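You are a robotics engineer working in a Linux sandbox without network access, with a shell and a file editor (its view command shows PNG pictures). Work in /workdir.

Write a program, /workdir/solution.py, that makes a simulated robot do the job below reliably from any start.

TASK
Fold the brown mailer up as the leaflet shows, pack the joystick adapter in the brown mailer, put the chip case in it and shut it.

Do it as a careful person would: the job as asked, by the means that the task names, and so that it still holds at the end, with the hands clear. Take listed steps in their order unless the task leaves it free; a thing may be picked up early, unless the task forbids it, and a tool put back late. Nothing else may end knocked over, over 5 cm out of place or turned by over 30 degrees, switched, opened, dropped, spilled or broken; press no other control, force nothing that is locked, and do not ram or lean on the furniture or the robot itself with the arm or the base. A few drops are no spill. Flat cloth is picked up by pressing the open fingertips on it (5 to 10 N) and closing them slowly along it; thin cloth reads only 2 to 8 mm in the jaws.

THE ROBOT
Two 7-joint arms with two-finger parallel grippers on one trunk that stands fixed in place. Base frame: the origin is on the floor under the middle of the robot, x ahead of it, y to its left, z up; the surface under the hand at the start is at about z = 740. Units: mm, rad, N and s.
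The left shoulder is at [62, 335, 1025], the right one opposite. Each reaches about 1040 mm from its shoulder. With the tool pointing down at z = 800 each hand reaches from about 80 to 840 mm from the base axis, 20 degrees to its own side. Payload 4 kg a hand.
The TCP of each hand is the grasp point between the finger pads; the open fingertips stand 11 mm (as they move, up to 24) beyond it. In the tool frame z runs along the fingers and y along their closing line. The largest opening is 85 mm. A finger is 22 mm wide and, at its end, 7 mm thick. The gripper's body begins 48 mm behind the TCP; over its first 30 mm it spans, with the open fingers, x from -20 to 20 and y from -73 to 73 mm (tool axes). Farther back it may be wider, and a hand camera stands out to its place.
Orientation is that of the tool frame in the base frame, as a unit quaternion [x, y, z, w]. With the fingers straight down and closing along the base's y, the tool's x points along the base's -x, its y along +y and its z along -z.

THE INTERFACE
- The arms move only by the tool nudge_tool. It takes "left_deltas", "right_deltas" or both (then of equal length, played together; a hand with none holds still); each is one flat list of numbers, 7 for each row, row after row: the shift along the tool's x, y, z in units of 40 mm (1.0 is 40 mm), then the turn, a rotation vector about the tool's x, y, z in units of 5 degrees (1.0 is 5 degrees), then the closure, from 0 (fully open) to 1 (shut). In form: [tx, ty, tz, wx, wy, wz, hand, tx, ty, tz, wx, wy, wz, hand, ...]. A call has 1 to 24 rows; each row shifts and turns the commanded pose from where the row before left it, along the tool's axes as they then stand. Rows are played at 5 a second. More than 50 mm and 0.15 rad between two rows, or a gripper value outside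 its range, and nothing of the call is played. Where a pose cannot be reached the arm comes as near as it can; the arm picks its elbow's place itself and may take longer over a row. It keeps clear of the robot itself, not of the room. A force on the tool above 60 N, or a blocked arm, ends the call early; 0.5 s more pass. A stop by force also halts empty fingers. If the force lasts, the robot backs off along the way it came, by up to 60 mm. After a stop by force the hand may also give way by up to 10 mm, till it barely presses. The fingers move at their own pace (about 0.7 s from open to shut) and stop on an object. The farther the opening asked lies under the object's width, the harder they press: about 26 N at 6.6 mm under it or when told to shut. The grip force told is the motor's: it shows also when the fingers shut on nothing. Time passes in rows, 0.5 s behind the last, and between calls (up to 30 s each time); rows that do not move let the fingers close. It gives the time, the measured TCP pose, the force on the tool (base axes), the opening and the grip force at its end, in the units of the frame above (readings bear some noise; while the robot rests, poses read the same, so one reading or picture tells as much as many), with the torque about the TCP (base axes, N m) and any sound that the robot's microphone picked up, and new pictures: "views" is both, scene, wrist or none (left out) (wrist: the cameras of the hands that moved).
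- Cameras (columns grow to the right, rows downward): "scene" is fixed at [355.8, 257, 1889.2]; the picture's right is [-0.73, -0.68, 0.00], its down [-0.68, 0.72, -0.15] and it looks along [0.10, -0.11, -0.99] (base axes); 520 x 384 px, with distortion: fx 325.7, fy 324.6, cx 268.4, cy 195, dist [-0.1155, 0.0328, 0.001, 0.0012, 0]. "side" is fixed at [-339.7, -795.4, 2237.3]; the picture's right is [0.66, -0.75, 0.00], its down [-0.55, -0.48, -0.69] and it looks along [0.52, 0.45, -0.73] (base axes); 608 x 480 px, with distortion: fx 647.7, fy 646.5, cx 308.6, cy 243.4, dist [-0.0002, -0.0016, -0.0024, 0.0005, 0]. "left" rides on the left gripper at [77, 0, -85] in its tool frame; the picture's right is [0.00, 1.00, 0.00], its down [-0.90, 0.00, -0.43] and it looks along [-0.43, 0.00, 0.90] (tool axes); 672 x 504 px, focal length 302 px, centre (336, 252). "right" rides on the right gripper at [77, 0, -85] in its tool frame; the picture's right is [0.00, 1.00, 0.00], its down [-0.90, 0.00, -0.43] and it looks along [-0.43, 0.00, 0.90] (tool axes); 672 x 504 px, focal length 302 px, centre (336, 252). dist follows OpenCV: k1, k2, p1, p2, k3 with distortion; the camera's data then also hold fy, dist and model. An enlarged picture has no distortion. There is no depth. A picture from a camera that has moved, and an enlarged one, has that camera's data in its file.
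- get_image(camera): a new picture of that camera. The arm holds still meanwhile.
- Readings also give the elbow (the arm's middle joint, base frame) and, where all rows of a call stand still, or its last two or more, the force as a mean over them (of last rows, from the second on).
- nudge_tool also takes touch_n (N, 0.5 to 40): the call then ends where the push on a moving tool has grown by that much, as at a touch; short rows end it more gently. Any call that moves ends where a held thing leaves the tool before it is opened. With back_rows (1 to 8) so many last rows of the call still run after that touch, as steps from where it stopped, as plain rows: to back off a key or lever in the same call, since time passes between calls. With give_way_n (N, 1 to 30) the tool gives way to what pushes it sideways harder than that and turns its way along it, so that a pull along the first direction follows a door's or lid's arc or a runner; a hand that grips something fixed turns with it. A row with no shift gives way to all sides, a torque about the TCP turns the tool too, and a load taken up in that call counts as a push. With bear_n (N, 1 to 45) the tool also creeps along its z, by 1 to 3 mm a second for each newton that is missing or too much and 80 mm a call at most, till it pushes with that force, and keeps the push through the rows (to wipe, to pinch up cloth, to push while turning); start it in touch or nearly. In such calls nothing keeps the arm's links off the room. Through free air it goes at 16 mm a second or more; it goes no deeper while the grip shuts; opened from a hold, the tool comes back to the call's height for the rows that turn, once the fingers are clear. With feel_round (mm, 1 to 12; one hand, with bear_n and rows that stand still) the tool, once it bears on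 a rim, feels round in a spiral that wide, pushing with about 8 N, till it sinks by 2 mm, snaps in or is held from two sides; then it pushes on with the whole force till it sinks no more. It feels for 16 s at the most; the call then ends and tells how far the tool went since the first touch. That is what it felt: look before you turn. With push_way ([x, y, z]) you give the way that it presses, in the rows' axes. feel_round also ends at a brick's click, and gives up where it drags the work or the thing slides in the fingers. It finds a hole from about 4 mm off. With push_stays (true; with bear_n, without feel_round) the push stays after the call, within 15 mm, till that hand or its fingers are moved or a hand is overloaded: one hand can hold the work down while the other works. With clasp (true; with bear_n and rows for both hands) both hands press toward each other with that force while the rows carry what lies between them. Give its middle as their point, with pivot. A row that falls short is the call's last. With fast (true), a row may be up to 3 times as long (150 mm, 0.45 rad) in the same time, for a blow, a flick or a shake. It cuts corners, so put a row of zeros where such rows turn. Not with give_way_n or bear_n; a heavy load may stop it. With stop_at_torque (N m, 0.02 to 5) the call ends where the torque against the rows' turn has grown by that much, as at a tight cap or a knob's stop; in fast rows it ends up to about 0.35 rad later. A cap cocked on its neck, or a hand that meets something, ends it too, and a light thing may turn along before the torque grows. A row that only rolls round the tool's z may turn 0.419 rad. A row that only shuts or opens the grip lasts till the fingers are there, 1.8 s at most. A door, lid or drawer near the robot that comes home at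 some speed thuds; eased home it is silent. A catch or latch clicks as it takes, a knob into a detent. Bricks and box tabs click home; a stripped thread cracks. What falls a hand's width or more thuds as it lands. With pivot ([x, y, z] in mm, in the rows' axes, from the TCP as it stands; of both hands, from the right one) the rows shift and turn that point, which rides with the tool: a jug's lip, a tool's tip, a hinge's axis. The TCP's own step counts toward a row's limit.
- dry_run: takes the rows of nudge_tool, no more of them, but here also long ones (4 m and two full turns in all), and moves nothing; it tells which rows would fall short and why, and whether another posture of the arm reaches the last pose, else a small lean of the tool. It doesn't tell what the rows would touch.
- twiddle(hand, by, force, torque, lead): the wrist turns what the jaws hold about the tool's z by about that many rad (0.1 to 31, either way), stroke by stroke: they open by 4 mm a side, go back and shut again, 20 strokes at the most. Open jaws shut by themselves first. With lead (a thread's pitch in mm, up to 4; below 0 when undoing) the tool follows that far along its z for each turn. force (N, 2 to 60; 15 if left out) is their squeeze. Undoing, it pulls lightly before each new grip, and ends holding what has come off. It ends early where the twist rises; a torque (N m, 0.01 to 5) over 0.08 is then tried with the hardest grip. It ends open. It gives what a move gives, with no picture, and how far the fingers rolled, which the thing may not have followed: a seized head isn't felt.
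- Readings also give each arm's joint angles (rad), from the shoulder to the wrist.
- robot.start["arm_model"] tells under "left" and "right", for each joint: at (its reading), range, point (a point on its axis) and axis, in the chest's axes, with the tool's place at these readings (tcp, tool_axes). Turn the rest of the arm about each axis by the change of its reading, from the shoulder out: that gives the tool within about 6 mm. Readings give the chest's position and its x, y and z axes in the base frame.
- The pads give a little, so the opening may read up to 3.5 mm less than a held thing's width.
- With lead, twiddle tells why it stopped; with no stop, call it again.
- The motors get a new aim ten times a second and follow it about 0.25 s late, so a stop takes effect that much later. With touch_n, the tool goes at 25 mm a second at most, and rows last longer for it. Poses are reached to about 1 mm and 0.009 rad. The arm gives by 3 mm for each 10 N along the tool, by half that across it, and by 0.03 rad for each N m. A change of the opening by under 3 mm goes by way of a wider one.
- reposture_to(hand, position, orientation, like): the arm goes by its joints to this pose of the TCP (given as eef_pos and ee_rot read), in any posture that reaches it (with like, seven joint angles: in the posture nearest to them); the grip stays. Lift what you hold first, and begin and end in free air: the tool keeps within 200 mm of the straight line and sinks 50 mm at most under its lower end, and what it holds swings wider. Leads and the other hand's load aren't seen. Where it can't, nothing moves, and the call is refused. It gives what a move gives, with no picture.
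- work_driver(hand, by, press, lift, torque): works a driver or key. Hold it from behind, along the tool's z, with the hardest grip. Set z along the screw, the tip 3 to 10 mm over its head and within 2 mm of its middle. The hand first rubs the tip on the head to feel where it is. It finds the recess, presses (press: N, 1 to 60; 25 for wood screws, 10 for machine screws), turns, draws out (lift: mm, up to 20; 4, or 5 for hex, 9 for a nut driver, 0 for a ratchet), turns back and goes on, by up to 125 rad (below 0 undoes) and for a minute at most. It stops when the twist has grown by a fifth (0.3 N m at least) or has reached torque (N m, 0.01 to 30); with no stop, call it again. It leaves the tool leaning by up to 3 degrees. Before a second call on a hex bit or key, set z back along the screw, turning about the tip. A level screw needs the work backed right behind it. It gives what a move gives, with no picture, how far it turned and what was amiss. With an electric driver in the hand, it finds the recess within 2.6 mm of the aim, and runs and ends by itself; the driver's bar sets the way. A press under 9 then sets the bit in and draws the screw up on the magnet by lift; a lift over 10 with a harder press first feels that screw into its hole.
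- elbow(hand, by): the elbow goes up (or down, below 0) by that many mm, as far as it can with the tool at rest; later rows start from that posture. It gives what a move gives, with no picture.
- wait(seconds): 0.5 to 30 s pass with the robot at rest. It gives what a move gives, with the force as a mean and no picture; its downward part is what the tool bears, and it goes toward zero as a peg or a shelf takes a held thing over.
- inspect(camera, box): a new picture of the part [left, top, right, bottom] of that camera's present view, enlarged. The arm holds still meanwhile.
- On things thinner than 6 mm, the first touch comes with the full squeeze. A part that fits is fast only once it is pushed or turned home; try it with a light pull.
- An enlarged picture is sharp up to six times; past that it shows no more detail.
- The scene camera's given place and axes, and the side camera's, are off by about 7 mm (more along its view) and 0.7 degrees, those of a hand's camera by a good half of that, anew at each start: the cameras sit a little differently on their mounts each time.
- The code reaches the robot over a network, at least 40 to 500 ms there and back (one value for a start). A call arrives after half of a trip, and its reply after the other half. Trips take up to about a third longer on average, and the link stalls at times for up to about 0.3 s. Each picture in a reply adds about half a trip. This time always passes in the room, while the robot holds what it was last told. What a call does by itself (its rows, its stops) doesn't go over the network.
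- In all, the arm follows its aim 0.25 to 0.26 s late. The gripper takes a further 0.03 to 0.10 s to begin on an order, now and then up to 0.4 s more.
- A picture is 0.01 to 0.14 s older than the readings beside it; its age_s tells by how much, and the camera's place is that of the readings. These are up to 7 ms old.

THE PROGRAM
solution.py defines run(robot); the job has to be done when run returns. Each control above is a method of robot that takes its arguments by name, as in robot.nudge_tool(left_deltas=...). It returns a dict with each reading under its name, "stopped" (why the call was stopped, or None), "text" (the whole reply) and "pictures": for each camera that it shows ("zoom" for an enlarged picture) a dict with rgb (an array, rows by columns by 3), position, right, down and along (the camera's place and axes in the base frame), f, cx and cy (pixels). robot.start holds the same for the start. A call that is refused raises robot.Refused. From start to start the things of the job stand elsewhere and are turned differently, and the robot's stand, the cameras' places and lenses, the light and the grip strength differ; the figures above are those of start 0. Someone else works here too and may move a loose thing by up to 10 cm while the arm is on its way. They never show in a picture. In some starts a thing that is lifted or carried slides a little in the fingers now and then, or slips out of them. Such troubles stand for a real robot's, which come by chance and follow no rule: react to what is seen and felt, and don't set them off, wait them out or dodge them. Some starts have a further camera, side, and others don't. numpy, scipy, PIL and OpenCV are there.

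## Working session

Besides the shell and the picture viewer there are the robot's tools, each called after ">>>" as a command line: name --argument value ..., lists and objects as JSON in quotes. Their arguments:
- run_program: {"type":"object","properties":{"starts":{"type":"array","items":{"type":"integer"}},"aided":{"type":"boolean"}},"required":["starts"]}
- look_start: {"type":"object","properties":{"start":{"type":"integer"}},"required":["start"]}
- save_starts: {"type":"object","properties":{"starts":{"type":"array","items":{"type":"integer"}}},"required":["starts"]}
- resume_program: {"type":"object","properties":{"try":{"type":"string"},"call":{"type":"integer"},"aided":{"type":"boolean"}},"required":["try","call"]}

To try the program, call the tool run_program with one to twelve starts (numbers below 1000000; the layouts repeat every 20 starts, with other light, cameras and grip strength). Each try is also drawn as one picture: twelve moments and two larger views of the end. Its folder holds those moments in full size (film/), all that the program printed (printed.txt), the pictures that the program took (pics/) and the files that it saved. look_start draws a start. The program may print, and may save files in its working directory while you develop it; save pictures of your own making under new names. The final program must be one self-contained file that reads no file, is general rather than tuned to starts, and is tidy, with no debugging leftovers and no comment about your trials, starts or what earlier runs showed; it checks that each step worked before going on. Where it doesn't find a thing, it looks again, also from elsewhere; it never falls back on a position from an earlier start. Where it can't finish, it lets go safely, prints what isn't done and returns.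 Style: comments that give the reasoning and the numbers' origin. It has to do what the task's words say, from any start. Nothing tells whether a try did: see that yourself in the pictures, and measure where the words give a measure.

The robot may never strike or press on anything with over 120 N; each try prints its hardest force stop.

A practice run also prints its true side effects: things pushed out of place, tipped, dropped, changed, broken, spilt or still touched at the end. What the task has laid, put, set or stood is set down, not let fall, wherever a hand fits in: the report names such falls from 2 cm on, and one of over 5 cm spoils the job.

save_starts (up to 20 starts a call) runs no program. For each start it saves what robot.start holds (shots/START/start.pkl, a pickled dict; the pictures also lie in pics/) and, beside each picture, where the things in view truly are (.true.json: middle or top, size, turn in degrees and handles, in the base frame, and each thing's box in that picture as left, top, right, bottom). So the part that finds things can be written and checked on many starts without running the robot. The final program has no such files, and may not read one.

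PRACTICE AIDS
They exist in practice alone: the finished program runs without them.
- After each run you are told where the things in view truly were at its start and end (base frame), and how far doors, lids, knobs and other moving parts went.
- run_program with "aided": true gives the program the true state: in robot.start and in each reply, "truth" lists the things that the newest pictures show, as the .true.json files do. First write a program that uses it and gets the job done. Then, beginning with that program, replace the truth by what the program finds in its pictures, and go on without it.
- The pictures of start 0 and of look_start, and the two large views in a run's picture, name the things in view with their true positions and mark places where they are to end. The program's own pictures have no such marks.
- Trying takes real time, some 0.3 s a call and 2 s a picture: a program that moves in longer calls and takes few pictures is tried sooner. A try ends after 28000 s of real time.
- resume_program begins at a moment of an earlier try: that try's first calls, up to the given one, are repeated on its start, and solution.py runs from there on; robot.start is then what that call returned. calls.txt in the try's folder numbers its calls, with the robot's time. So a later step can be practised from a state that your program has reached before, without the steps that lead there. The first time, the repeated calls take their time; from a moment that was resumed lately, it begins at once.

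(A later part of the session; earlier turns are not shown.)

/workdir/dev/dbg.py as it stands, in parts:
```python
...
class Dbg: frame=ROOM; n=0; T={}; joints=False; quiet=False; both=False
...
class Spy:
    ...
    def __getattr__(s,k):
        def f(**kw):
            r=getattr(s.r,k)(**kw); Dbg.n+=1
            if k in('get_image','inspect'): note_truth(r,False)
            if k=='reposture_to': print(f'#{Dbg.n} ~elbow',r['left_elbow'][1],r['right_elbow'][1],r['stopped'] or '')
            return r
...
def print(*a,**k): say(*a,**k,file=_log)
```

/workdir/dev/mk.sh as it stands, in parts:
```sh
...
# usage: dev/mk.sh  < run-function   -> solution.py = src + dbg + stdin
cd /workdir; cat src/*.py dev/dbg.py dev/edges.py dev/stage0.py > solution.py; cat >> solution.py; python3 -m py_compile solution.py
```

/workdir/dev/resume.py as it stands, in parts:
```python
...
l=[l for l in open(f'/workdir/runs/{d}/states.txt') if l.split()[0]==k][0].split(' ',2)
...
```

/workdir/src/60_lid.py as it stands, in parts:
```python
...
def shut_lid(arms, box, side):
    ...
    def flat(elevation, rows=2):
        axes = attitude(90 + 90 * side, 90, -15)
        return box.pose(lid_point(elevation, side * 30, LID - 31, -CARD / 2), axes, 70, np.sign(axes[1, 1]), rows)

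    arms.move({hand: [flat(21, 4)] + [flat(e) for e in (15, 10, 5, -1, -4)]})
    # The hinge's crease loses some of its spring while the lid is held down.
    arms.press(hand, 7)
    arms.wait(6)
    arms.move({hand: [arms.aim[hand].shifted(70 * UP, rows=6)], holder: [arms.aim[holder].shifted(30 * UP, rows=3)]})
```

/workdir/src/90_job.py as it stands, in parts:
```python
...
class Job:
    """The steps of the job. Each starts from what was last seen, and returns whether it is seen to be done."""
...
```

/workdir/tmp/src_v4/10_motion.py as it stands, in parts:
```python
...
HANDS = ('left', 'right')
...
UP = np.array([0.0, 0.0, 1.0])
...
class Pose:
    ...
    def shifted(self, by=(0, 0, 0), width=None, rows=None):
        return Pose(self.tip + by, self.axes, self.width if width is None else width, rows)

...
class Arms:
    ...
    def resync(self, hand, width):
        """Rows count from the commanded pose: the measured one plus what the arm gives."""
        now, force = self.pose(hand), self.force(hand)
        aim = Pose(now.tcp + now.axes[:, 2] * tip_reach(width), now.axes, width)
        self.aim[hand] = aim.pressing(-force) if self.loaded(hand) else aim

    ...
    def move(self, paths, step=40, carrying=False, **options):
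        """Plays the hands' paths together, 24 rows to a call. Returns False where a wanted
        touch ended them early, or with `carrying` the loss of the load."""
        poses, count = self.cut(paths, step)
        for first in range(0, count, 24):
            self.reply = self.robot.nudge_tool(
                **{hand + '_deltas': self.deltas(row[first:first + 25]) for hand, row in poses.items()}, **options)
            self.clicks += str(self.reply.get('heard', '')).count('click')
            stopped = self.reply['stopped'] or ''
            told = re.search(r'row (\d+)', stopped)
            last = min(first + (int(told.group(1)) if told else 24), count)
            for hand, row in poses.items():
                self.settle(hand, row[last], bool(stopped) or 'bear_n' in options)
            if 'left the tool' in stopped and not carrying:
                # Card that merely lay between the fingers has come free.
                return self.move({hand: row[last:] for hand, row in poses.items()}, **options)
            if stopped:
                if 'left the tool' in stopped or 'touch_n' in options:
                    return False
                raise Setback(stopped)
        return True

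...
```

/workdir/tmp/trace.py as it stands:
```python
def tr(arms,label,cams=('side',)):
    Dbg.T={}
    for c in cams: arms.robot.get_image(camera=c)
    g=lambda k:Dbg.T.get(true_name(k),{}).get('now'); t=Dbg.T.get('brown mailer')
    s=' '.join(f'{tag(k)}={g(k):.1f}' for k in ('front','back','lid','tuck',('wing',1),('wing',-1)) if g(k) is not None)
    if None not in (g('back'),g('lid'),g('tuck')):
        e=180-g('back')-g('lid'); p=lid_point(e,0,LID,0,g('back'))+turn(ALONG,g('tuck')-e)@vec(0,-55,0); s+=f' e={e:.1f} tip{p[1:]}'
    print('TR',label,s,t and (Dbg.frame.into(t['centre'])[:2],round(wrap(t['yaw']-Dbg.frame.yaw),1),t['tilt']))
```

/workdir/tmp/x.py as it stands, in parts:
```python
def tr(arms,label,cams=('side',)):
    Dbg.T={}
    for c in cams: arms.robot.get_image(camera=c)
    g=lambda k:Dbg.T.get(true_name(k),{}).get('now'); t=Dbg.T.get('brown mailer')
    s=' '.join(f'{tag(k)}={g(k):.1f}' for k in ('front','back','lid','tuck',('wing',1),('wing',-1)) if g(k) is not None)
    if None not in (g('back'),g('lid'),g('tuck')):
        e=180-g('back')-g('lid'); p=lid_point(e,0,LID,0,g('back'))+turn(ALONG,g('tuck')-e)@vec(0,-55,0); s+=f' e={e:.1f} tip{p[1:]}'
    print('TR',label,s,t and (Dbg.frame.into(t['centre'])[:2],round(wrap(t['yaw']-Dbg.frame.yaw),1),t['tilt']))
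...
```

```bash
cd /workdir; D=$(ls -d runs/* | tail -1); echo $D; grep -E "^(@|TR|==|#[0-9]+ (shut_lid|press|mv|move))" $D/log.txt | cut -c1-170
```

```text
runs/049_start4
== 15 shut the lid try 0 #275 585s
#276 mv 589s l [188.6 -69.7 130.2] d[-1.4  0.3  0.2] e0 F[-0.2  1.1  0.4] w0.0 ey138   
#277 mv 590s r [-189.7  -69.7  130. ] d[0.3 0.3 0. ] e0 F[-0.6  0.2 -0.6] w0.2 ey-291   
#279 mv 592s r [-179.9   17.9  248.4] d[ 0.1 -2.1 -1.6] e0 F[ 0.4  0.8 -0.4] w85.0 ey-304   
#281 mv 595s r [-189.8  -67.5  132.8] d[0.2 2.5 2.8] e0 F[-0.2 -0.7  0. ] w0.0 ey-295   
@1 477,-5,90.0 s0.97 cpu0.5 err[-0.3  0.5] 0.0 fr=90/90 ba=90/90 li=-4/-4 tu=55/56
#282 mv 597s l [159.6 -41.4 113.2] d[ 0.5 -0.8 -0.2] e0 F[-0.2 -0.3  1.1] w49.7 ey118   
#283 mv 599s l [127.5  -6.1  92.4] d[ 0.2 -0.3 -0.9] e0 F[ 0.5  0.3 -0.4] w49.7 ey94   
#284 mv 600s l [122.1  -0.1  88.9] d[ 0.1 -0.1  0.4] e0 F[-0.  -0.2  0. ] w49.7 ey93   
#285 mv 602s l [96.4  0.3 61.2] d[-0.6  0.3  6.5] e1 F[ 1.2  2.7 12.7] w50.2 ey80   
#286 mv 603s l [96.   0.1 61.1] d[-1.   0.1  8.6] e1 F[ 1.7  3.5 14.8] w50.7 ey78   
#287 mv 604s l [96.3 -0.2 61. ] d[-0.7 -0.2  9.7] e1 F[ 1.7  2.4 16.9] w50.7 ey80   
#288 mv 610s r [-29.2  67.3 232.5] d[ 0.8 -1.5  0.3] e0 F[-0.7  0.6 -0.3] w85.0 ey-290   
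#289 mv 614s r [-30.5 -28.5 143.9] d[-0.5  2.2  0.6] e0 F[0.7 0.7 0.7] w85.0 ey-277   
TR 11:11 fr=89.8 ba=91.2 li=27.2 tu=55.9 w+=90.0 w-=88.7 e=61.6 tip[-51.6 164.3] (array([ 0.3, -1.5]), -0.0, 0)
#292 mv 616s r [-29.9 -23.6 141.8] d[ 0.1 -0.2 -0.5] e0 F[1.5 1.7 1.1] w70.6 ey-273   
TR 9:1 fr=89.8 ba=91.3 li=28.8 tu=55.8 w+=90.0 w-=88.7 e=59.9 tip[-54.7 161.2] (array([ 0.3, -1.5]), -0.0, 0)
#295 mv 619s r [-29.4 -19.4 129.4] d[ 0.6 -0.5 -0.1] e0 F[0.3 0.7 1.6] w66.5 ey-282   
#295 mv 619s r [-29.4 -19.4 129.4] d[ 0.6 -0.5 -0.1] e0 F[0.3 0.7 1.6] w66.5 ey-282   
TR 9:3 fr=89.8 li=24.1 tu=56.1 w+=90.0 w-=88.7 (array([-0.7, -8.5]), 1.0, 0)
#297 mv 621s r [-30.1 -10.  120.3] d[-0.1  0.3  0.9] e0 F[-0.8 -0.6  3.6] w56.9 ey-269   
TR 9:5 fr=89.8 li=21.4 tu=75.7 w+=90.0 w-=88.7 (array([ -0.7, -11.5]), 1.0, 0)
#299 mv 622s r [-29.5 -11.8 121.2] d[0.5 2.9 4.9] e2 F[-1.9  3.4 11.1] w56.9 ey-266   
TR 9:6 fr=89.8 li=23.7 tu=71.0 w+=90.0 w-=88.7 (array([ -0.7, -13.5]), 1.0, 0)
#301 mv 624s r [-29.2 -14.  121.4] d[ 0.8  4.4 10.4] e3 F[-2.7  5.7 15.7] w57.4 ey-262   
TR 9:7 fr=89.8 li=25.9 tu=67.2 w+=90.0 w-=88.7 (array([  0.3, -14.5]), 1.0, 0)
#303 mv 625s r [-28.9 -19.9 121. ] d[ 1.1  2.1 14.8] e2 F[-1.5  3.2 18.6] w62.1 ey-270   
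TR 9:9 fr=89.8 li=28.4 tu=59.6 w+=90.0 w-=88.7 (array([  0.3, -14.5]), 1.0, 0)
#305 mv 627s r [-29.7 -33.8  96.5] d[ 1.4 -3.8 17.9] e2 F[ 1.6 -5.9 19.4] w68.6 ey-247   
TR 4:2 fr=89.8 li=59.9 tu=42.9 w+=90.0 w-=88.7 (array([ -0.7, -13.5]), 1.0, 1)
#308 mv 629s r [-30.3 -37.3  87.1] d[ 0.8 -4.1 16.8] e2 F[ 2.4 -6.7 17.6] w70.3 ey-239   
TR 4:4 fr=89.8 li=68.1 tu=37.7 w+=90.0 w-=88.7 (array([ -1.7, -12.5]), -0.0, 2)
#311 mv 631s r [-30.3 -49.1  83.7] d[-0.3  1.   0.7] e1 F[1.2 0.3 1.5] w71.2 ey-261   
TR 6:1 fr=89.8 li=74.9 tu=12.6 w+=89.9 w-=88.7 (array([-0.7, -1.5]), -0.0, 0)
#314 mv 634s r [-30.6 -56.7  53.4] d[-0.6 -1.   3.9] e0 F[-3.2  0.7  9.1] w71.4 ey-258   
TR 6:6 fr=89.8 li=94.6 tu=-9.3 w+=89.9 w-=88.9 (array([-1.7,  3.5]), -1.0, 0)
#317 mv 636s r [-30.5 -56.7  53.3] d[-0.5 -1.   3. ] e1 F[-2.3  0.3  9.4] w71.4 ey-258   
#318 mv 637s r [-30.5 -56.7  53.4] d[-0.5 -1.   2.1] e0 F[-2.5  0.1  8.9] w71.4 ey-258   
#319 mv 638s r [-30.5 -56.7  53.5] d[-0.5 -1.   1.5] e0 F[-1.2  0.2  7.4] w71.4 ey-258   
#320 shut_lid 645s l [96.8 -0.2 60.8]  F[0.1 0.2 0.1] w49.6 ey79   
#320 shut_lid 645s r [-30.4 -56.7  53.5]  F[-2.1 -0.5  6.8] w71.4 ey-258   
#322 mv 647s r [-31.6 -55.9 120.7] d[-1.6 -0.2 -1.3] e0 F[-0.  -0.4  0.5] w70.2 ey-261   
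#322 mv 647s l [97.   0.1 81.3] d[-0.   0.1 -0. ] e0 F[0.2 1.1 0.4] w49.6 ey75   
#322 mv 647s r [-31.6 -55.9 120.7] d[-1.6 -0.2 -1.3] e0 F[-0.  -0.4  0.5] w70.2 ey-261   
#322 mv 647s l [97.   0.1 81.3] d[-0.   0.1 -0. ] e0 F[0.2 1.1 0.4] w49.6 ey75   
#323 mv 649s l [143.1 -34.4 115. ] d[-0.4  0.5 -0. ] e0 F[-0.7 -0.3 -1.1] w0.1 ey110   
#324 mv 651s l [190.2 -71.3 130.7] d[ 0.2 -1.3  0.7] e0 F[0.2 0.6 0.1] w0.1 ey140   
#325 mv 654s r [-190.1  -71.6  131.1] d[-0.1 -1.6  1.1] e0 F[0.5 0.5 2. ] w3.5 ey-411   
#327 mv 656s r [-177.8   21.6  249.6] d[ 2.2  1.6 -0.4] e0 F[0.3 0.5 0.7] w84.6 ey-384   
#329 mv 658s r [-189.6  -69.8  131. ] d[0.4 0.2 1. ] e0 F[ 0.4 -0.3 -0.5] w0.2 ey-409   
@2 NO MAILER
#330 mv 666s l [220.1 -70.2 241. ] d[-0.9  1.   1. ] e0 F[-0.6 -0.6  0.4] w0.1 ey173   
#331 mv 668s r [-222.5  -70.1  240.9] d[-2.5  0.2  0.9] e0 F[ 0.1 -0.3 -0.6] w0.2 ey-411   
#332 mv 670s l [207.3 -48.  309.9] d[-0.3 -1.6 -0.1] e0 F[ 0.1 -0.1 -0.5] w85.0 ey135   
#332 mv 670s r [-202.1  -46.7  308.9] d[ 1.5 -0.4 -1.1] e0 F[-0.5  0.6 -0.2] w85.0 ey-358   
#333 mv 672s l [195.1 -22.  320.8] d[-0.1  0.6  0.8] e0 F[ 0.1 -1.2 -0.4] w85.0 ey92   
#333 mv 672s r [-185.2  -22.9  319.1] d[-0.4 -0.5 -0.9] e0 F[ 0.4 -0.6  0.3] w85.0 ey-322   
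@3 601,-140,0.5 s0.89 cpu9.5 err[-0.5 -0.5] -0.5 fr=80/90 ba=88/87 li=58/59 tu=-6/-3
== 15 shut the lid try 1 #336 672s
#337 mv 684s r [-192.7  -68.1  130.3] d[-2.7  1.9  0.3] e0 F[0.1 0.7 0.8] w0.1 ey-292   
#339 mv 686s r [-177.4   19.5  249.7] d[ 2.6 -0.5 -0.3] e0 F[-0.1  0.3  0.2] w85.0 ey-300   
#341 mv 688s r [-190.4  -69.   129.9] d[-0.4  1.  -0.1] e0 F[-0.2 -0.7  0.6] w0.1 ey-294   
@4 601,-140,0.5 s0.92 cpu0.4 err[ 0.1 -0.3] -0.5 fr=89/90 ba=89/87 li=58/59 tu=-8/-3
#342 mv 692s l [  2.7 179.4 212.4] d[-19.   28.9  17.5] e4 F[0.5 0.3 0.1] w50.4 J4=0.21 J6=2.05 ey148   
#343 mv 694s l [  3.9 177.8 211.7] d[-118.1  177.8  121.7] e26 F[-0.1  0.3 -0.2] w50.4 J3=-2.86 J4=0.18 J6=2.05 ey155   
#344 mv 695s l [  5.4 175.1 209.3] d[-116.6  175.1  120.8] e26 F[-0.8 -0.1 -0.4] w50.4 J3=-3.05 J4=0.13 J6=2.06 ey161   
#345 mv 696s l [  5.2 172.5 206.3] d[-91.8 172.5 151.6] e26 F[-0.1 -0.6 -0.8] w50.4 J3=-3.05 J4=0.13 J6=2.06 ey158   
#346 mv 697s l [  5.1 171.6 199.6] d[-0.1 -1.   0.9] e0 F[-0.4  0.1 -1.1] w50.4 J3=-3.04 J4=0.20 J6=2.01 ey160   
#347 mv 698s l [  5.1 171.2 190.9] d[ 0.  -0.4 -1. ] e0 F[-0.  -0.2  0.1] w50.4 J3=-2.92 J4=0.26 J6=1.98 ey154   
#348 mv 699s l [  4.3 170.4 184.6] d[-0.8 -0.7  1. ] e0 F[-0.6  0.   0.6] w50.4 J6=1.95 ey149   
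#349 mv 704s r [-30.1 -16.5 209.6] d[-0.1  0.1 -0.3] e0 F[-0.3 -0.7  0.1] w84.9 ey-207   
#350 mv 706s r [-30.9 -48.9 136. ] d[-0.9 -0.4 -0.4] e0 F[-0.8 -0.7  0.2] w84.9 ey-212   
TR 4:2 fr=89.7 ba=87.2 li=59.0 tu=-2.9 w+=89.8 w-=88.5 e=33.8 tip[-75.6 156.2] (array([-0.1,  0.3]), 0.5, 0)
#353 mv 707s r [-30.1 -55.3 127.5] d[-0.1  0.1  0. ] e0 F[-0.1  0.3  0.3] w84.9 ey-217   
TR 4:4 fr=89.7 ba=87.2 li=60.5 tu=-2.9 w+=89.8 w-=88.5 e=32.3 tip[-78.  152.6] (array([-0.1,  0.3]), 0.5, 0)
#356 mv 709s r [-29.8 -50.9 125.9] d[0.2 0.1 0.2] e0 F[-0.5  0.2 -0.2] w76.1 ey-210   
TR 9:1 fr=89.7 ba=87.2 li=60.1 tu=-2.9 w+=89.8 w-=88.5 e=32.7 tip[-77.4 153.6] (array([-0.1,  0.3]), 0.5, 0)
#358 mv 711s r [-29.8 -39.8 127.5] d[ 0.2 -0.2  0.1] e0 F[ 0.8 -0.3  0.7] w71.9 ey-288   
TR 9:3 fr=89.7 ba=87.2 li=59.0 tu=-2.8 w+=89.8 w-=88.5 e=33.8 tip[-75.7 156.1] (array([-1. ,  2.3]), -0.5, 0)
#360 mv 712s r [-29.8  -9.7 118.6] d[ 0.2  0.7 -0.8] e0 F[ 0.2  0.3 -0.4] w56.6 ey-385   
TR 9:5 fr=89.7 ba=87.2 li=56.8 tu=-2.7 w+=89.8 w-=88.5 e=36.0 tip[-72.  161.2] (array([ 0.1, 19.3]), -2.5, 0)
#362 mv 714s r [-30.6 -14.6 116.6] d[-0.6  0.1  0.4] e1 F[ 0.7 -0.1  0.1] w52.1 ey-386   
TR 9:6 fr=89.7 ba=87.2 li=56.5 tu=-2.7 w+=89.8 w-=88.5 e=36.3 tip[-71.5 161.9] (array([ 0.1, 19.3]), -2.5, 0)
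#364 mv 715s r [-30.5 -18.7 111. ] d[-0.5 -0.3  0. ] e0 F[0.2 0.8 0.2] w42.0 ey-385   
TR 9:7 fr=89.7 ba=87.2 li=58.2 tu=-2.7 w+=89.8 w-=88.5 e=34.6 tip[-74.4 157.9] (array([ 0.1, 19.3]), -2.5, 0)
#366 mv 717s r [-29.4 -22.7 107.5] d[ 0.6 -0.7  1.3] e0 F[-0.3 -0.1  1.2] w35.3 ey-368   
TR 9:9 fr=89.7 ba=87.2 li=63.0 tu=-16.5 w+=89.8 w-=88.5 e=29.8 tip[-73.5 156.6] (array([ 1.1, 20.3]), -2.5, 0)
#368 mv 718s r [-30.8 -27.5  93.5] d[-0.8  0.4  0.2] e0 F[1.  0.2 1.2] w35.3 ey-415   
TR 4:2 fr=89.7 ba=87.2 li=70.5 tu=-14.8 w+=89.8 w-=88.5 e=22.3 tip[-85.7 137.2] (array([ 0.1, 20.3]), -1.5, 0)
#371 mv 720s r [-29.6 -32.1  84.6] d[ 0.4 -1.  -0.5] e0 F[-0.2 -0.2  1.4] w35.3 ey-436   
TR 4:4 fr=89.7 ba=87.2 li=75.3 tu=-16.1 w+=89.8 w-=88.6 e=17.5 tip[-90.8 125.8] (array([ 0.1, 18.3]), -0.5, 0)
#374 mv 722s r [-29.  -50.1  83.5] d[ 1.  -0.1  0.6] e0 F[ 1.5 -0.7  0.5] w70.8 ey-376   
TR 6:1 fr=89.7 ba=87.2 li=75.1 tu=-8.1 w+=89.8 w-=88.6 e=17.7 tip[-94.4 119.7] (array([ 0.1, 18.3]), -0.5, 0)
#377 mv 725s r [-30.7 -55.1  53.8] d[-0.7  0.6  4.3] e0 F[-2.5 -1.   8.7] w71.6 ey-380   
TR 6:6 fr=89.7 ba=87.2 li=92.6 tu=-11.6 w+=89.8 w-=88.9 e=0.2 tip[-103.9   74.1] (array([ 0.1, 18.3]), -0.5, 0)
#380 mv 727s r [-30.7 -54.6  53.8] d[-0.7  1.1  3.6] e0 F[-1.4 -0.5  8.5] w71.6 ey-380   
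#381 mv 728s r [-30.7 -54.6  53.9] d[-0.7  1.2  3.2] e0 F[-0.5 -0.4  7.2] w71.4 ey-380   
#382 shut_lid 734s l [  4.8 171.1 184.5]  F[ 0.   0.1 -0.1] w50.4 J4=0.29 J6=1.95 ey145   
#382 shut_lid 734s r [-30.7 -54.7  53.9]  F[-1.6 -0.6  6.8] w71.4 ey-376   
#383 mv 736s r [-30.2 -54.1 120.7] d[-0.2  1.7 -0. ] e0 F[-0.9 -1.  -0.7] w70.5 ey-376   
#383 mv 736s l [  2.9 171.6 214.9] d[-1.4  1.1  0.4] e0 F[-0.1  0.2  0.2] w50.4 J3=-3.06 J4=0.13 J6=2.07 ey159   
#384 mv 738s l [  2.1 171.6 212. ] d[-63.1  80.5  25.4] e37 F[0.9 0.3 0.3] w0.0 J3=-3.06 J4=0.13 J6=2.07 ey159   
#385 mv 739s l [  3.1 170.2 210.3] d[-124.5  159.7   52. ] e73 F[ 0.2 -0.2  0.8] w0.0 J3=-3.06 J4=0.12 J6=2.07 ey156   
#386 mv 740s l [  4.  167.  209.5] d[-186.   237.    79.5] e108 F[ 0.7 -0.1  0. ] w0.0 J3=-3.06 J4=0.16 J6=2.04 ey157   
#387 mv 743s r [-190.   -70.9  129.6] d[-0.  -0.9 -0.4] e0 F[-0.6  0.5  0.6] w2.9 J4=2.34 ey-264   
#389 mv 744s r [-181.    17.4  250.1] d[-1.  -2.6  0.1] e0 F[0.4 0.6 0.2] w85.0 ey-285   
#391 mv 747s r [-186.8  -67.3  133.5] d[3.2 2.7 3.5] e0 F[-0.2 -0.5 -0.3] w0.2 ey-266   
@5 NO MAILER
#392 mv 754s l [  4.3 168.1 212.9] d[-20.9  -0.5 -83.9] e0 F[ 0.1 -0.1 -0.3] w0.0 J3=-3.06 J4=0.12 J6=2.07 ey157   
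#393 mv 757s r [-218.6  -68.7  238.7] d[-1.6 -1.2 -1.3] e0 F[-0.  -0.1  0.8] w0.2 ey-368   
#394 mv 758s l [  3.2 167.9 220.2] d[ 39.8 -65.4 -87.8] e10 F[-0.  -0.1  0. ] w0.0 J3=-3.05 J4=0.15 J6=2.05 ey156   
#394 mv 758s r [-218.5  -68.7  268.8] d[-50.1  -8.5 -39.8] e23 F[ 0.3  0.2 -0.4] w0.2 ey-383   
#395 mv 761s l [-96.7 333.2 320.7] d[1.3 2.1 0.7] e0 F[ 0.6  0.2 -0.2] w85.0 ey202   
#395 mv 761s r [-102.2  -48.5  317.7] d[-0.7  0.3 -2.3] e0 F[ 0.7 -0.4 -1.3] w85.0 ey-234   
@6 432,-229,2.1 s0.69 cpu7.2  fr=85/90 ba=89/88 li=74/59 tu=0/-5
== 15 shut the lid try 2 #398 761s
#399 mv 772s r [-143.   -50.8  164.6] d[47.  19.2 34.6] e9 F[-0.7  0.6 -0.7] w0.1 J4=2.53 ey-390   
#401 mv 774s r [-178.5   19.5  250. ] d[ 1.5 -0.5 -0. ] e1 F[-0.1 -0.1  0.2] w85.0 J4=2.34 ey-420   
#403 mv 778s r [-182.8  -25.   187.2] d[ 7.2 45.  57.2] e0 F[ 0.1 -0.7  0. ] w21.3 J4=2.53 ey-129   
@7 NO MAILER
#407 mv 785s r [-180.8  -22.7  180. ] d[  3.9   2.3 179.8] e1 F[ 1.2 -0.1 -0.4] w0.0 J4=2.53 ey-135   
#408 mv 788s r [-210.4  -22.1  261. ] d[-1.2  0.6  0.7] e0 F[-0.8 -0.1  0.3] w26.3 J4=2.33 ey-130   
#409 mv 790s l [ 82.9 416.  320.4] d[-0.9 -0.3  0.4] e0 F[-0.3 -0.6 -0.4] w85.0 ey198   
#409 mv 790s r [-129.4   -5.5  304.9] d[ 1.  -0.1 -0.8] e0 F[-0.5  0.4 -0.1] w85.0 ey-184   
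#410 mv 792s l [ 83.1 416.9 319.7] d[-0.6  0.6 -0.3] e0 F[0.6 1.2 0.3] w85.0 ey203   
#410 mv 792s r [ 29.7  28.7 318.4] d[0.  0.6 1.3] e0 F[0.5 0.4 0.3] w85.0 ey-411   
#411 mv 794s l [ 84.  415.4 319.7] d[ 0.3 -0.8 -0.3] e0 F[-0.7  0.5  0.1] w85.0 ey202   
#411 mv 794s r [ 68.7  34.3 320.3] d[-1.  -2.2  0.3] e0 F[1.2 0.9 0.4] w85.0 ey-404   
@8 432,-229,2.0 s0.68 cpu0.4 err[-33.9 -38. ] 90.0 fr=85/90 ba=89/88 li=73/59 tu=0/-5
== 15 shut the lid try 3 #414 794s
#415 mv 798s r [-148.6  -54.9  160.5] d[41.4 15.1 30.5] e8 F[-0.1 -0.2  0. ] w0.0 J4=2.53 ey-206   
#417 mv 800s r [-179.    22.2  248.2] d[ 1.   2.2 -1.8] e0 F[ 0.1 -0.   0. ] w85.0 J4=2.34 ey-140   
#419 mv 802s r [-184.9  -23.1  188.1] d[ 5.1 46.9 58.1] e0 F[ 0.6  0.7 -0.3] w20.6 J4=2.53 ey-135   
@9 471,-263,91.7 s0.74 cpu1.6 err[ 1.5 -0.1] 179.7 fr=87/90 ba=105/88 li=89/59 tu=5/-5
#420 mv 805s l [319.2 -26.3 229.5] d[-0.5 -0.5  1.6] e1 F[ 0.6 -0.8 -0.1] w50.6 ey158   
#421 mv 807s l [155.7  -3.3 113.5] d[0.8 1.  0.6] e0 F[-0.8  0.4 -0.8] w50.6 ey96   
#422 mv 809s l [121.6   0.6  88.7] d[-0.4  0.6  0.2] e0 F[ 0.6 -0.   0.9] w50.6 ey81   
#423 mv 810s l [96.6 -1.3 62.1] d[-0.4 -1.3  7.4] e1 F[ 0.9  1.6 10.7] w50.9 ey57   
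#424 mv 812s l [96.2 -1.5 62. ] d[-0.8 -1.5 10.2] e1 F[ 4.8  3.  15.7] w51.3 ey57   
#426 mv 819s r [-29.6 -92.7 122.8] d[ 0.4 -0.3  3. ] e0 F[ 0.2 -0.7  0.3] w85.0 ey-468   
#427 mv 821s r [-29.3 -71.8  47.8] d[ 0.7 -1.2  8.2] e1 F[ 0.7 -0.5 15.7] w85.0 ey-478   
TR 4:2 fr=89.6 ba=88.3 li=91.1 tu=-4.6 w+=89.7 w-=89.1 e=0.6 tip[-106.    68.6] (array([ 0.5, -0. ]), -179.7, 0)
#430 mv 823s r [-29.3 -69.1  41.5] d[ 0.7 -2.4 17.9] e2 F[-1.6 -3.7 32.7] w85.0 ey-453   
TR 4:4 fr=89.6 ba=88.3 li=91.3 tu=-9.6 w+=89.7 w-=89.1 e=0.4 tip[-105.4   72.8] (array([ 0.5, -0. ]), -179.7, 0)
#433 mv 825s r [-29.2 -66.5  43.2] d[ 0.8 -3.9 17.6] e2 F[ 0.1 -5.6 31.3] w79.6 ey-453   
TR 9:1 fr=89.6 ba=88.4 li=91.3 tu=-10.6 w+=89.7 w-=89.1 e=0.3 tip[-105.3   73.4] (array([ 0.5, -0. ]), -179.7, 0)
#435 mv 827s r [-31.2 -56.4  80.6] d[-1.2 -0.6 -0.6] e0 F[-0.1  0.5  0.6] w70.8 ey-466   
TR 9:3 fr=89.6 ba=88.5 li=59.2 tu=-9.2 w+=89.7 w-=88.9 e=32.3 tip[-75.7 157.4] (array([ 0.5, -0. ]), -179.7, 0)
#437 mv 829s r [-29.3  -9.8 118.5] d[ 0.7  0.6 -0.9] e0 F[-0.5 -0.1 -0.1] w56.8 ey-492   
TR 9:5 fr=89.6 ba=88.5 li=59.2 tu=-9.1 w+=89.7 w-=88.9 e=32.3 tip[-75.7 157.4] (array([ 0.5, -0. ]), -179.7, 0)
#439 mv 830s r [-30.  -15.5 116.5] d[-0.  -0.8  0.3] e0 F[ 0.8  0.1 -0.3] w51.5 ey-493   
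TR 9:6 fr=89.6 ba=88.5 li=59.2 tu=-9.1 w+=89.7 w-=88.9 e=32.3 tip[-75.7 157.4] (array([ 0.5, -0. ]), -179.7, 0)
#441 mv 832s r [-29.8 -18.2 110.8] d[ 0.2  0.2 -0.2] e1 F[0.1 0.4 0.8] w42.1 ey-492   
TR 9:7 fr=89.6 ba=88.5 li=59.2 tu=-9.1 w+=89.7 w-=88.9 e=32.3 tip[-75.7 157.4] (array([ 0.5, -0. ]), -179.7, 0)
#443 mv 834s r [-27.8 -22.1 107.4] d[ 2.2 -0.1  1.2] e0 F[ 0.1 -0.2 -0.4] w35.5 ey-494   
TR 9:9 fr=89.6 ba=88.5 li=59.2 tu=-9.1 w+=89.7 w-=88.9 e=32.3 tip[-75.7 157.4] (array([ 0.5, -0. ]), -179.7, 0)
#445 mv 835s r [-32.6 -28.2  93.1] d[-2.6 -0.4 -0.2] e1 F[-0.1  0.1  0. ] w35.5 ey-481   
TR 4:2 fr=89.6 ba=88.5 li=59.2 tu=-9.1 w+=89.7 w-=88.9 e=32.3 tip[-75.7 157.4] (array([ 0.5, -0. ]), -179.7, 0)
#448 mv 836s r [-29.2 -31.7  84. ] d[ 0.8 -0.6 -1.1] e0 F[ 1.2  0.5 -0.4] w35.5 ey-468   
TR 4:4 fr=89.6 ba=88.5 li=59.2 tu=-9.1 w+=89.7 w-=88.9 e=32.3 tip[-75.7 157.4] (array([ 0.5, -0. ]), -179.7, 0)
#451 mv 838s r [-30.4 -49.2  83.1] d[-0.4  0.8  0.2] e0 F[-0.7 -0.7  0.4] w70.5 ey-490   
TR 6:1 fr=89.6 ba=88.5 li=60.0 tu=-9.1 w+=89.7 w-=88.9 e=31.5 tip[-77.  155.5] (array([ 0.5, -0. ]), -179.7, 0)
#454 mv 842s r [-29.3 -56.2  53.9] d[ 0.7 -0.5  4.4] e0 F[-1.8 -0.2  8.3] w71.2 ey-493   
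TR 6:6 fr=89.6 ba=88.5 li=91.1 tu=-9.0 w+=89.7 w-=89.1 e=0.4 tip[-105.7   72.2] (array([ 0.5, -0. ]), -179.7, 0)
#457 mv 843s r [-29.3 -56.2  53.9] d[ 0.7 -0.5  3.9] e0 F[-1.7  0.8  6.5] w71.2 ey-493   
#458 shut_lid 850s l [96.1 -2.1 61.3]  F[ 2.3  1.8 14.4] w51.1 ey54   
#458 shut_lid 850s r [-29.4 -56.2  53.9]  F[-1.   1.1  6.9] w71.2 ey-493   
#460 mv 853s r [-29.9 -55.3 120. ] d[0.1 0.4 0. ] e0 F[ 0.2 -1.1  1.1] w70.1 ey-487   
#460 mv 853s l [96.8 -0.6 81.2] d[-0.2 -0.6 -0.6] e0 F[0.  0.2 0.5] w51.1 ey58   
#460 mv 853s r [-29.9 -55.3 120. ] d[0.1 0.4 0. ] e0 F[ 0.2 -1.1  1.1] w70.1 ey-487   
#460 mv 853s l [96.8 -0.6 81.2] d[-0.2 -0.6 -0.6] e0 F[0.  0.2 0.5] w51.1 ey58   
#461 mv 855s l [143.6 -34.1 114.6] d[ 0.2  1.2 -0.4] e0 F[0.5 0.3 0.8] w0.0 ey86   
#462 mv 857s l [190.2 -71.4 129.4] d[ 0.2 -1.4 -0.6] e0 F[-0.2  0.2  0.3] w0.0 ey104   
#463 mv 860s r [-189.5  -70.6  129.5] d[ 0.5 -0.6 -0.5] e0 F[0.  0.4 0.6] w0.0 ey-586   
#465 mv 862s r [-181.5   20.9  249.8] d[-1.5  0.9 -0.2] e0 F[-1.  -0.2 -0.5] w85.0 ey-555   
#467 mv 864s r [-189.9  -70.4  132.4] d[ 0.1 -0.4  2.4] e0 F[ 1.1 -0.3 -0.5] w0.0 ey-593   
@10 469,-263,91.2 s0.65 cpu1.8 err[-0.4 -1.2] -179.8 fr=88/90 ba=90/88 li=-5/59 tu=137/-9 w+=109/90
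#468 mv 868s l [221.5 -71.5 240.5] d[1.  0.6 0.5] e0 F[ 1.1 -1.4 -0.3] w0.0 ey142   
#469 mv 871s r [-220.7  -75.1  237.1] d[ 0.3 -0.4 -2.9] e0 F[ 0.3  0.9 -0.3] w0.0 ey-580   
```

```bash
cd /workdir
python3 - <<'EOF'
p='src/10_motion.py'; s=open(p).read()
s=s.replace("""                # Card that merely lay between the fingers has come free.
                return""","""                # Card that merely touched both fingers has come free. The stop slackens the other hand too.
                for hand in set(HANDS) - set(poses):
                    aim = self.aim[hand]
                    self.resync(hand, aim.width)
                    self.move({hand: [aim.shifted(rows=2)]})
                return""")
open(p,'w').write(s)
p='src/60_lid.py'; s=open(p).read()
s=s.replace("shifted(70 * UP, rows=6)], holder: [arms.aim[holder].shifted(30 * UP, rows=3)]})","shifted(140 * UP, rows=9)]})\n    arms.move({holder: [arms.aim[holder].shifted(30 * UP, rows=3)]})")
open(p,'w').write(s)
p='dev/dbg.py'; s=open(p).read()
s=s.replace("            if k=='reposture_to'","            if k=='nudge_tool' and r['stopped']: print(f'#{Dbg.n} STOP',list(kw)[:2],r['stopped'][:200],r['left_ft_force'],r['right_ft_force'])\n            if k=='reposture_to'")
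open(p,'w').write(s)
EOF
cat >> tmp/x.py <<'EOF'
Job.carry_out=lambda j,step:print('RESULT',step())
EOF
python3 dev/resume.py 047_start4 15 < tmp/x.py
cat > dev/l.sh <<'EOF'
#!/bin/sh
# last run's log, filtered: dev/l.sh 'regex' [cols]
cd /workdir; D=$(ls -d runs/* | tail -1); echo $D; grep -E "$1" $D/log.txt | cut -c1-${2:-150}
EOF
```

```text
call 275
```

>>> resume_program --try "047_start4" --call 275 --aided true

```text
start 4: the program ran to its end; ended at 658 s after 51 calls; force stops 0; side effects: none; picture: runs/050_start4/film.png
truly, at the start (base frame, mm): brown mailer middle [507.0, 218.0, 741.0], turned -101.0 degrees; joystick adapter middle [540.0, 497.0, 748.0], turned 127.0 degrees; brown mailer inside top [511.0, 217.0, 743.0], turned -101.0 degrees; chip case middle [657.0, -33.0, 748.0], turned 71.0 degrees; brown mailer left front ear middle [445.0, 348.0, 741.0], turned to -0.0 degrees (shut 90.0, open 0.0); brown mailer front wall middle [422.0, 235.0, 741.0], turned to 0.0 degrees (shut 90.0, open 0.0); teal club t-shirt middle [618.0, -507.0, 766.0]; brown mailer left outer wall middle [531.0, 340.0, 741.0], turned to -0.0 degrees (shut 90.0, open 0.0); brown mailer left wall top middle [538.0, 373.0, 741.0], turned to 0.0 degrees (shut 90.0, open 0.0); brown mailer right front ear middle [401.0, 122.0, 741.0], turned to -0.0 degrees (shut 90.0, open 0.0); brown mailer left inner wall middle [544.0, 406.0, 741.0], turned to 0.0 degrees (shut 90.0, open 0.0); brown mailer right outer wall middle [483.0, 97.0, 741.0], turned to -0.0 degrees (shut 90.0, open 0.0); brown mailer left back ear middle [613.0, 314.0, 741.0], turned to 0.0 degrees (shut 90.0, open 0.0); brown mailer back wall middle [593.0, 201.0, 741.0],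 turned to -0.0 degrees (shut 90.0, open 0.0); brown mailer right wall top middle [476.0, 63.0, 741.0], turned to 0.0 degrees (shut 90.0, open 0.0); brown mailer right inner wall middle [470.0, 31.0, 741.0], turned to 0.0 degrees (shut 90.0, open 0.0)
truly, at the end (base frame, mm): brown mailer middle [467.0, -9.0, 741.0], turned 85.0 degrees; joystick adapter middle [471.0, 19.0, 751.0], turned 84.0 degrees; brown mailer inside top [463.0, -8.0, 743.0], turned 85.0 degrees; chip case middle [461.0, -40.0, 751.0], turned 83.0 degrees; brown mailer right wall top middle [475.0, 81.0, 803.0], turned to 80.5 degrees (shut 90.0, open 0.0); brown mailer right lid wing middle [471.0, 73.0, 817.0], turned to 89.9 degrees (shut 90.0, open 0.0); brown mailer left lid wing middle [456.0, -91.0, 817.0], turned to 88.8 degrees (shut 90.0, open 0.0); brown mailer left wall top middle [459.0, -99.0, 803.0], turned to 82.3 degrees (shut 90.0, open 0.0); brown mailer right outer wall middle [476.0, 84.0, 772.0], turned to 89.6 degrees (shut 90.0, open 0.0); brown mailer left outer wall middle [459.0, -102.0, 772.0], turned to 89.6 degrees (shut 90.0, open 0.0); brown mailer right inner wall middle [475.0, 77.0, 774.0], turned to 98.7 degrees (shut 90.0, open 0.0); brown mailer left inner wall middle [459.0, -95.0, 773.0], turned to 97.0 degrees (shut 90.0, open 0.0); brown mailer tuck flap middle [514.0, -13.0, 885.0], turned to -5.6 degrees (shut 90.0, open 0.0); brown mailer right back ear middle [441.0, 84.0, 773.0], turned to 89.5 degrees (shut 90.0, open 0.0); brown mailer left back ear middle [425.0, -95.0, 773.0], turned to 89.5 degrees (shut 90.0, open 0.0); brown mailer front wall middle [524.0, -14.0, 772.0], turned to 89.8 degrees (shut 90.0, open 0.0)
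truly, parts that move: brown mailer left front ear turns from 90 (shut) to 0 (open) degrees: -0 at the start, -0 to 89.5 on the way, 89.5 at the end; brown mailer front wall turns from 90 (shut) to 0 (open) degrees: 0 at the start, 0 to 89.8 on the way, 89.8 at the end; brown mailer left outer wall turns from 90 (shut) to 0 (open) degrees: -0 at the start, -0 to 89.6 on the way, 89.6 at the end; brown mailer left wall top turns from 90 (shut) to 0 (open) degrees: 0 at the start, 0 to 82.3 on the way, 82.3 at the end; brown mailer right front ear turns from 90 (shut) to 0 (open) degrees: -0 at the start, -0 to 90.1 on the way, 89.5 at the end; brown mailer left inner wall turns from 90 (shut) to 0 (open) degrees: 0 at the start, 0 to 97.1 on the way, 97 at the end; brown mailer right outer wall turns from 90 (shut) to 0 (open) degrees: -0 at the start, -0 to 90.4 on the way, 89.6 at the end; brown mailer left back ear turns from 90 (shut) to 0 (open) degrees: 0 at the start, 0 to 89.5 on the way, 89.5 at the end
The mailer is folded, packed and shut.
```

```bash
cd /workdir; D=$(ls -d runs/* | tail -1); awk '/^TR/{p=1} p' $D/log.txt | grep -E "^(@|TR|==|RES|#)" | cut -c1-150 | head -40
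```

```text
TR 11:11 fr=89.8 ba=91.3 li=27.6 tu=55.9 w+=90.0 w-=88.7 e=61.1 tip[-52.6 163.3] (array([ 0.2, -1.7]), -0.1, 0)
#291 mv 615s r [-29.6 -23.9 142. ] d[ 0.4 -0.5 -0.3] e0 F[0.6 1.3 1.1] w71.0 ey-289   
TR 9:1 fr=89.8 ba=91.3 li=28.9 tu=55.8 w+=90.0 w-=88.7 e=59.8 tip[-54.8 161. ] (array([ 0.2, -1.7]), -0.1, 0)
#293 STOP ['right_deltas'] stopped in row 4 (right hand): the held thing left the tool; the commanded pose is now the measured one [0.7, 0.8, 1.1] [0.
#294 mv 618s l [96.6 -1.3 60.7] d[-0.4 -1.3  8.7] e1 F[ 2.8  1.7 15.9] w50.3 ey76   
#295 mv 619s r [-30.9 -19.6 129.6] d[-0.9 -0.7  0.1] e0 F[-0.7  1.   1.1] w66.5 ey-292   
#295 mv 619s r [-30.9 -19.6 129.6] d[-0.9 -0.7  0.1] e0 F[-0.7  1.   1.1] w66.5 ey-292   
TR 9:3 fr=89.8 li=28.4 tu=56.2 w+=90.0 w-=88.7 (array([ 0.2, -1.7]), -0.1, 0)
#297 mv 621s r [-30.2 -11.5 123.8] d[-0.2 -1.1  4.3] e0 F[-4.  -0.9  8.4] w59.7 ey-275   
TR 9:5 fr=89.8 li=27.1 tu=74.0 w+=90.0 w-=88.7 (array([ 0.2, -1.7]), -0.1, 0)
#299 mv 622s r [-29.5 -14.9 122.1] d[ 0.5 -0.2  5.8] e1 F[-3.2  0.1 10.4] w57.7 ey-272   
TR 9:6 fr=89.8 li=32.0 tu=55.6 w+=90.0 w-=88.7 (array([ 0.2, -2.7]), 0.9, 0)
#301 mv 624s r [-29.6 -17.1 121. ] d[ 0.4  1.3 10. ] e2 F[-2.4  3.4 13.7] w58.3 ey-270   
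TR 9:7 fr=89.8 li=34.1 tu=52.7 w+=90.0 w-=88.7 (array([ 0.2, -2.7]), 0.9, 0)
#303 mv 626s r [-29.7 -22.9 119.5] d[ 0.3 -0.9 13.3] e2 F[-2.5  0.4 14.8] w60.9 ey-275   
TR 9:9 fr=89.8 li=37.3 tu=44.0 w+=90.0 w-=88.7 (array([ 0.2, -2.7]), -0.1, 0)
#305 mv 627s r [-32.7 -34.6  92.7] d[-2.5 -7.6 12.6] e1 F[ -3.4 -10.7  12.4] w59.3 ey-264   
TR 4:2 fr=89.8 li=80.7 tu=-25.0 w+=89.9 w-=88.7 (array([-2.8, 10.3]), -5.1, 0)
#308 mv 629s r [-30.9 -31.3  72.9] d[-0.6 -1.1  1. ] e0 F[-0.4 -3.1  2.2] w31.7 ey-255   
TR 4:4 fr=89.8 li=85.9 tu=-33.6 w+=89.9 w-=88.7 (array([-2.8, 10.3]), -5.1, 0)
#311 mv 632s r [-29.8 -48.6  83. ] d[0.2 1.5 0. ] e0 F[-0.6  0.3  0.8] w70.8 ey-271   
TR 6:1 fr=89.8 li=77.4 tu=-5.8 w+=89.9 w-=88.7 (array([-2.8, 10.3]), -5.1, 0)
#314 mv 635s r [-29.6 -56.4  53.4] d[ 0.4 -0.7  3.9] e1 F[-2.   1.3  7.3] w71.3 ey-268   
TR 6:6 fr=89.8 li=94.7 tu=-8.6 w+=89.9 w-=88.9 (array([-3.8, 10.3]), -5.1, 0)
#317 shut_lid 642s l [96.6  0.2 59.6]  F[ 2.6  2.7 15.2] w51.0 ey74   
#317 shut_lid 642s r [-29.6 -56.5  53.2]  F[-1.9  1.6  7.1] w71.3 ey-268   
#318 mv 645s r [-28.9 -56.5 188.3] d[ 1.1 -0.8 -1.2] e0 F[-0.3  0.5 -0.7] w70.6 ey-262   
#319 mv 646s l [96.8 -0.4 81.8] d[-0.2 -0.4 -0.2] e0 F[ 0.4  0.7 -0.1] w49.8 ey77   
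#320 mv 648s l [143.  -35.5 114.9] d[-0.4 -0.3 -0.1] e0 F[-0.3  0.   0. ] w0.0 ey106   
#321 mv 650s l [189.9 -70.3 129.9] d[-0.1 -0.3 -0.1] e1 F[ 0.3 -0.1 -0.1] w0.0 ey137   
#322 mv 654s r [-191.1  -71.8  130.6] d[-1.1 -1.8  0.6] e0 F[0.4 1.  0. ] w0.2 ey-430   
#324 mv 656s r [-177.7   21.6  252. ] d[2.3 1.6 2. ] e0 F[-0.1  0.1 -0.3] w85.0 ey-407   
#326 mv 658s r [-189.2  -69.9  128. ] d[ 0.8  0.1 -2. ] e0 F[0.4 0.3 0.1] w0.2 ey-431   
@2 466,-9,84.8 s0.95 cpu1.8 err[0.  1.5] -0.2 fr=86/90 ba=87/85 li=57/59 tu=-7/-6
RESULT False
```

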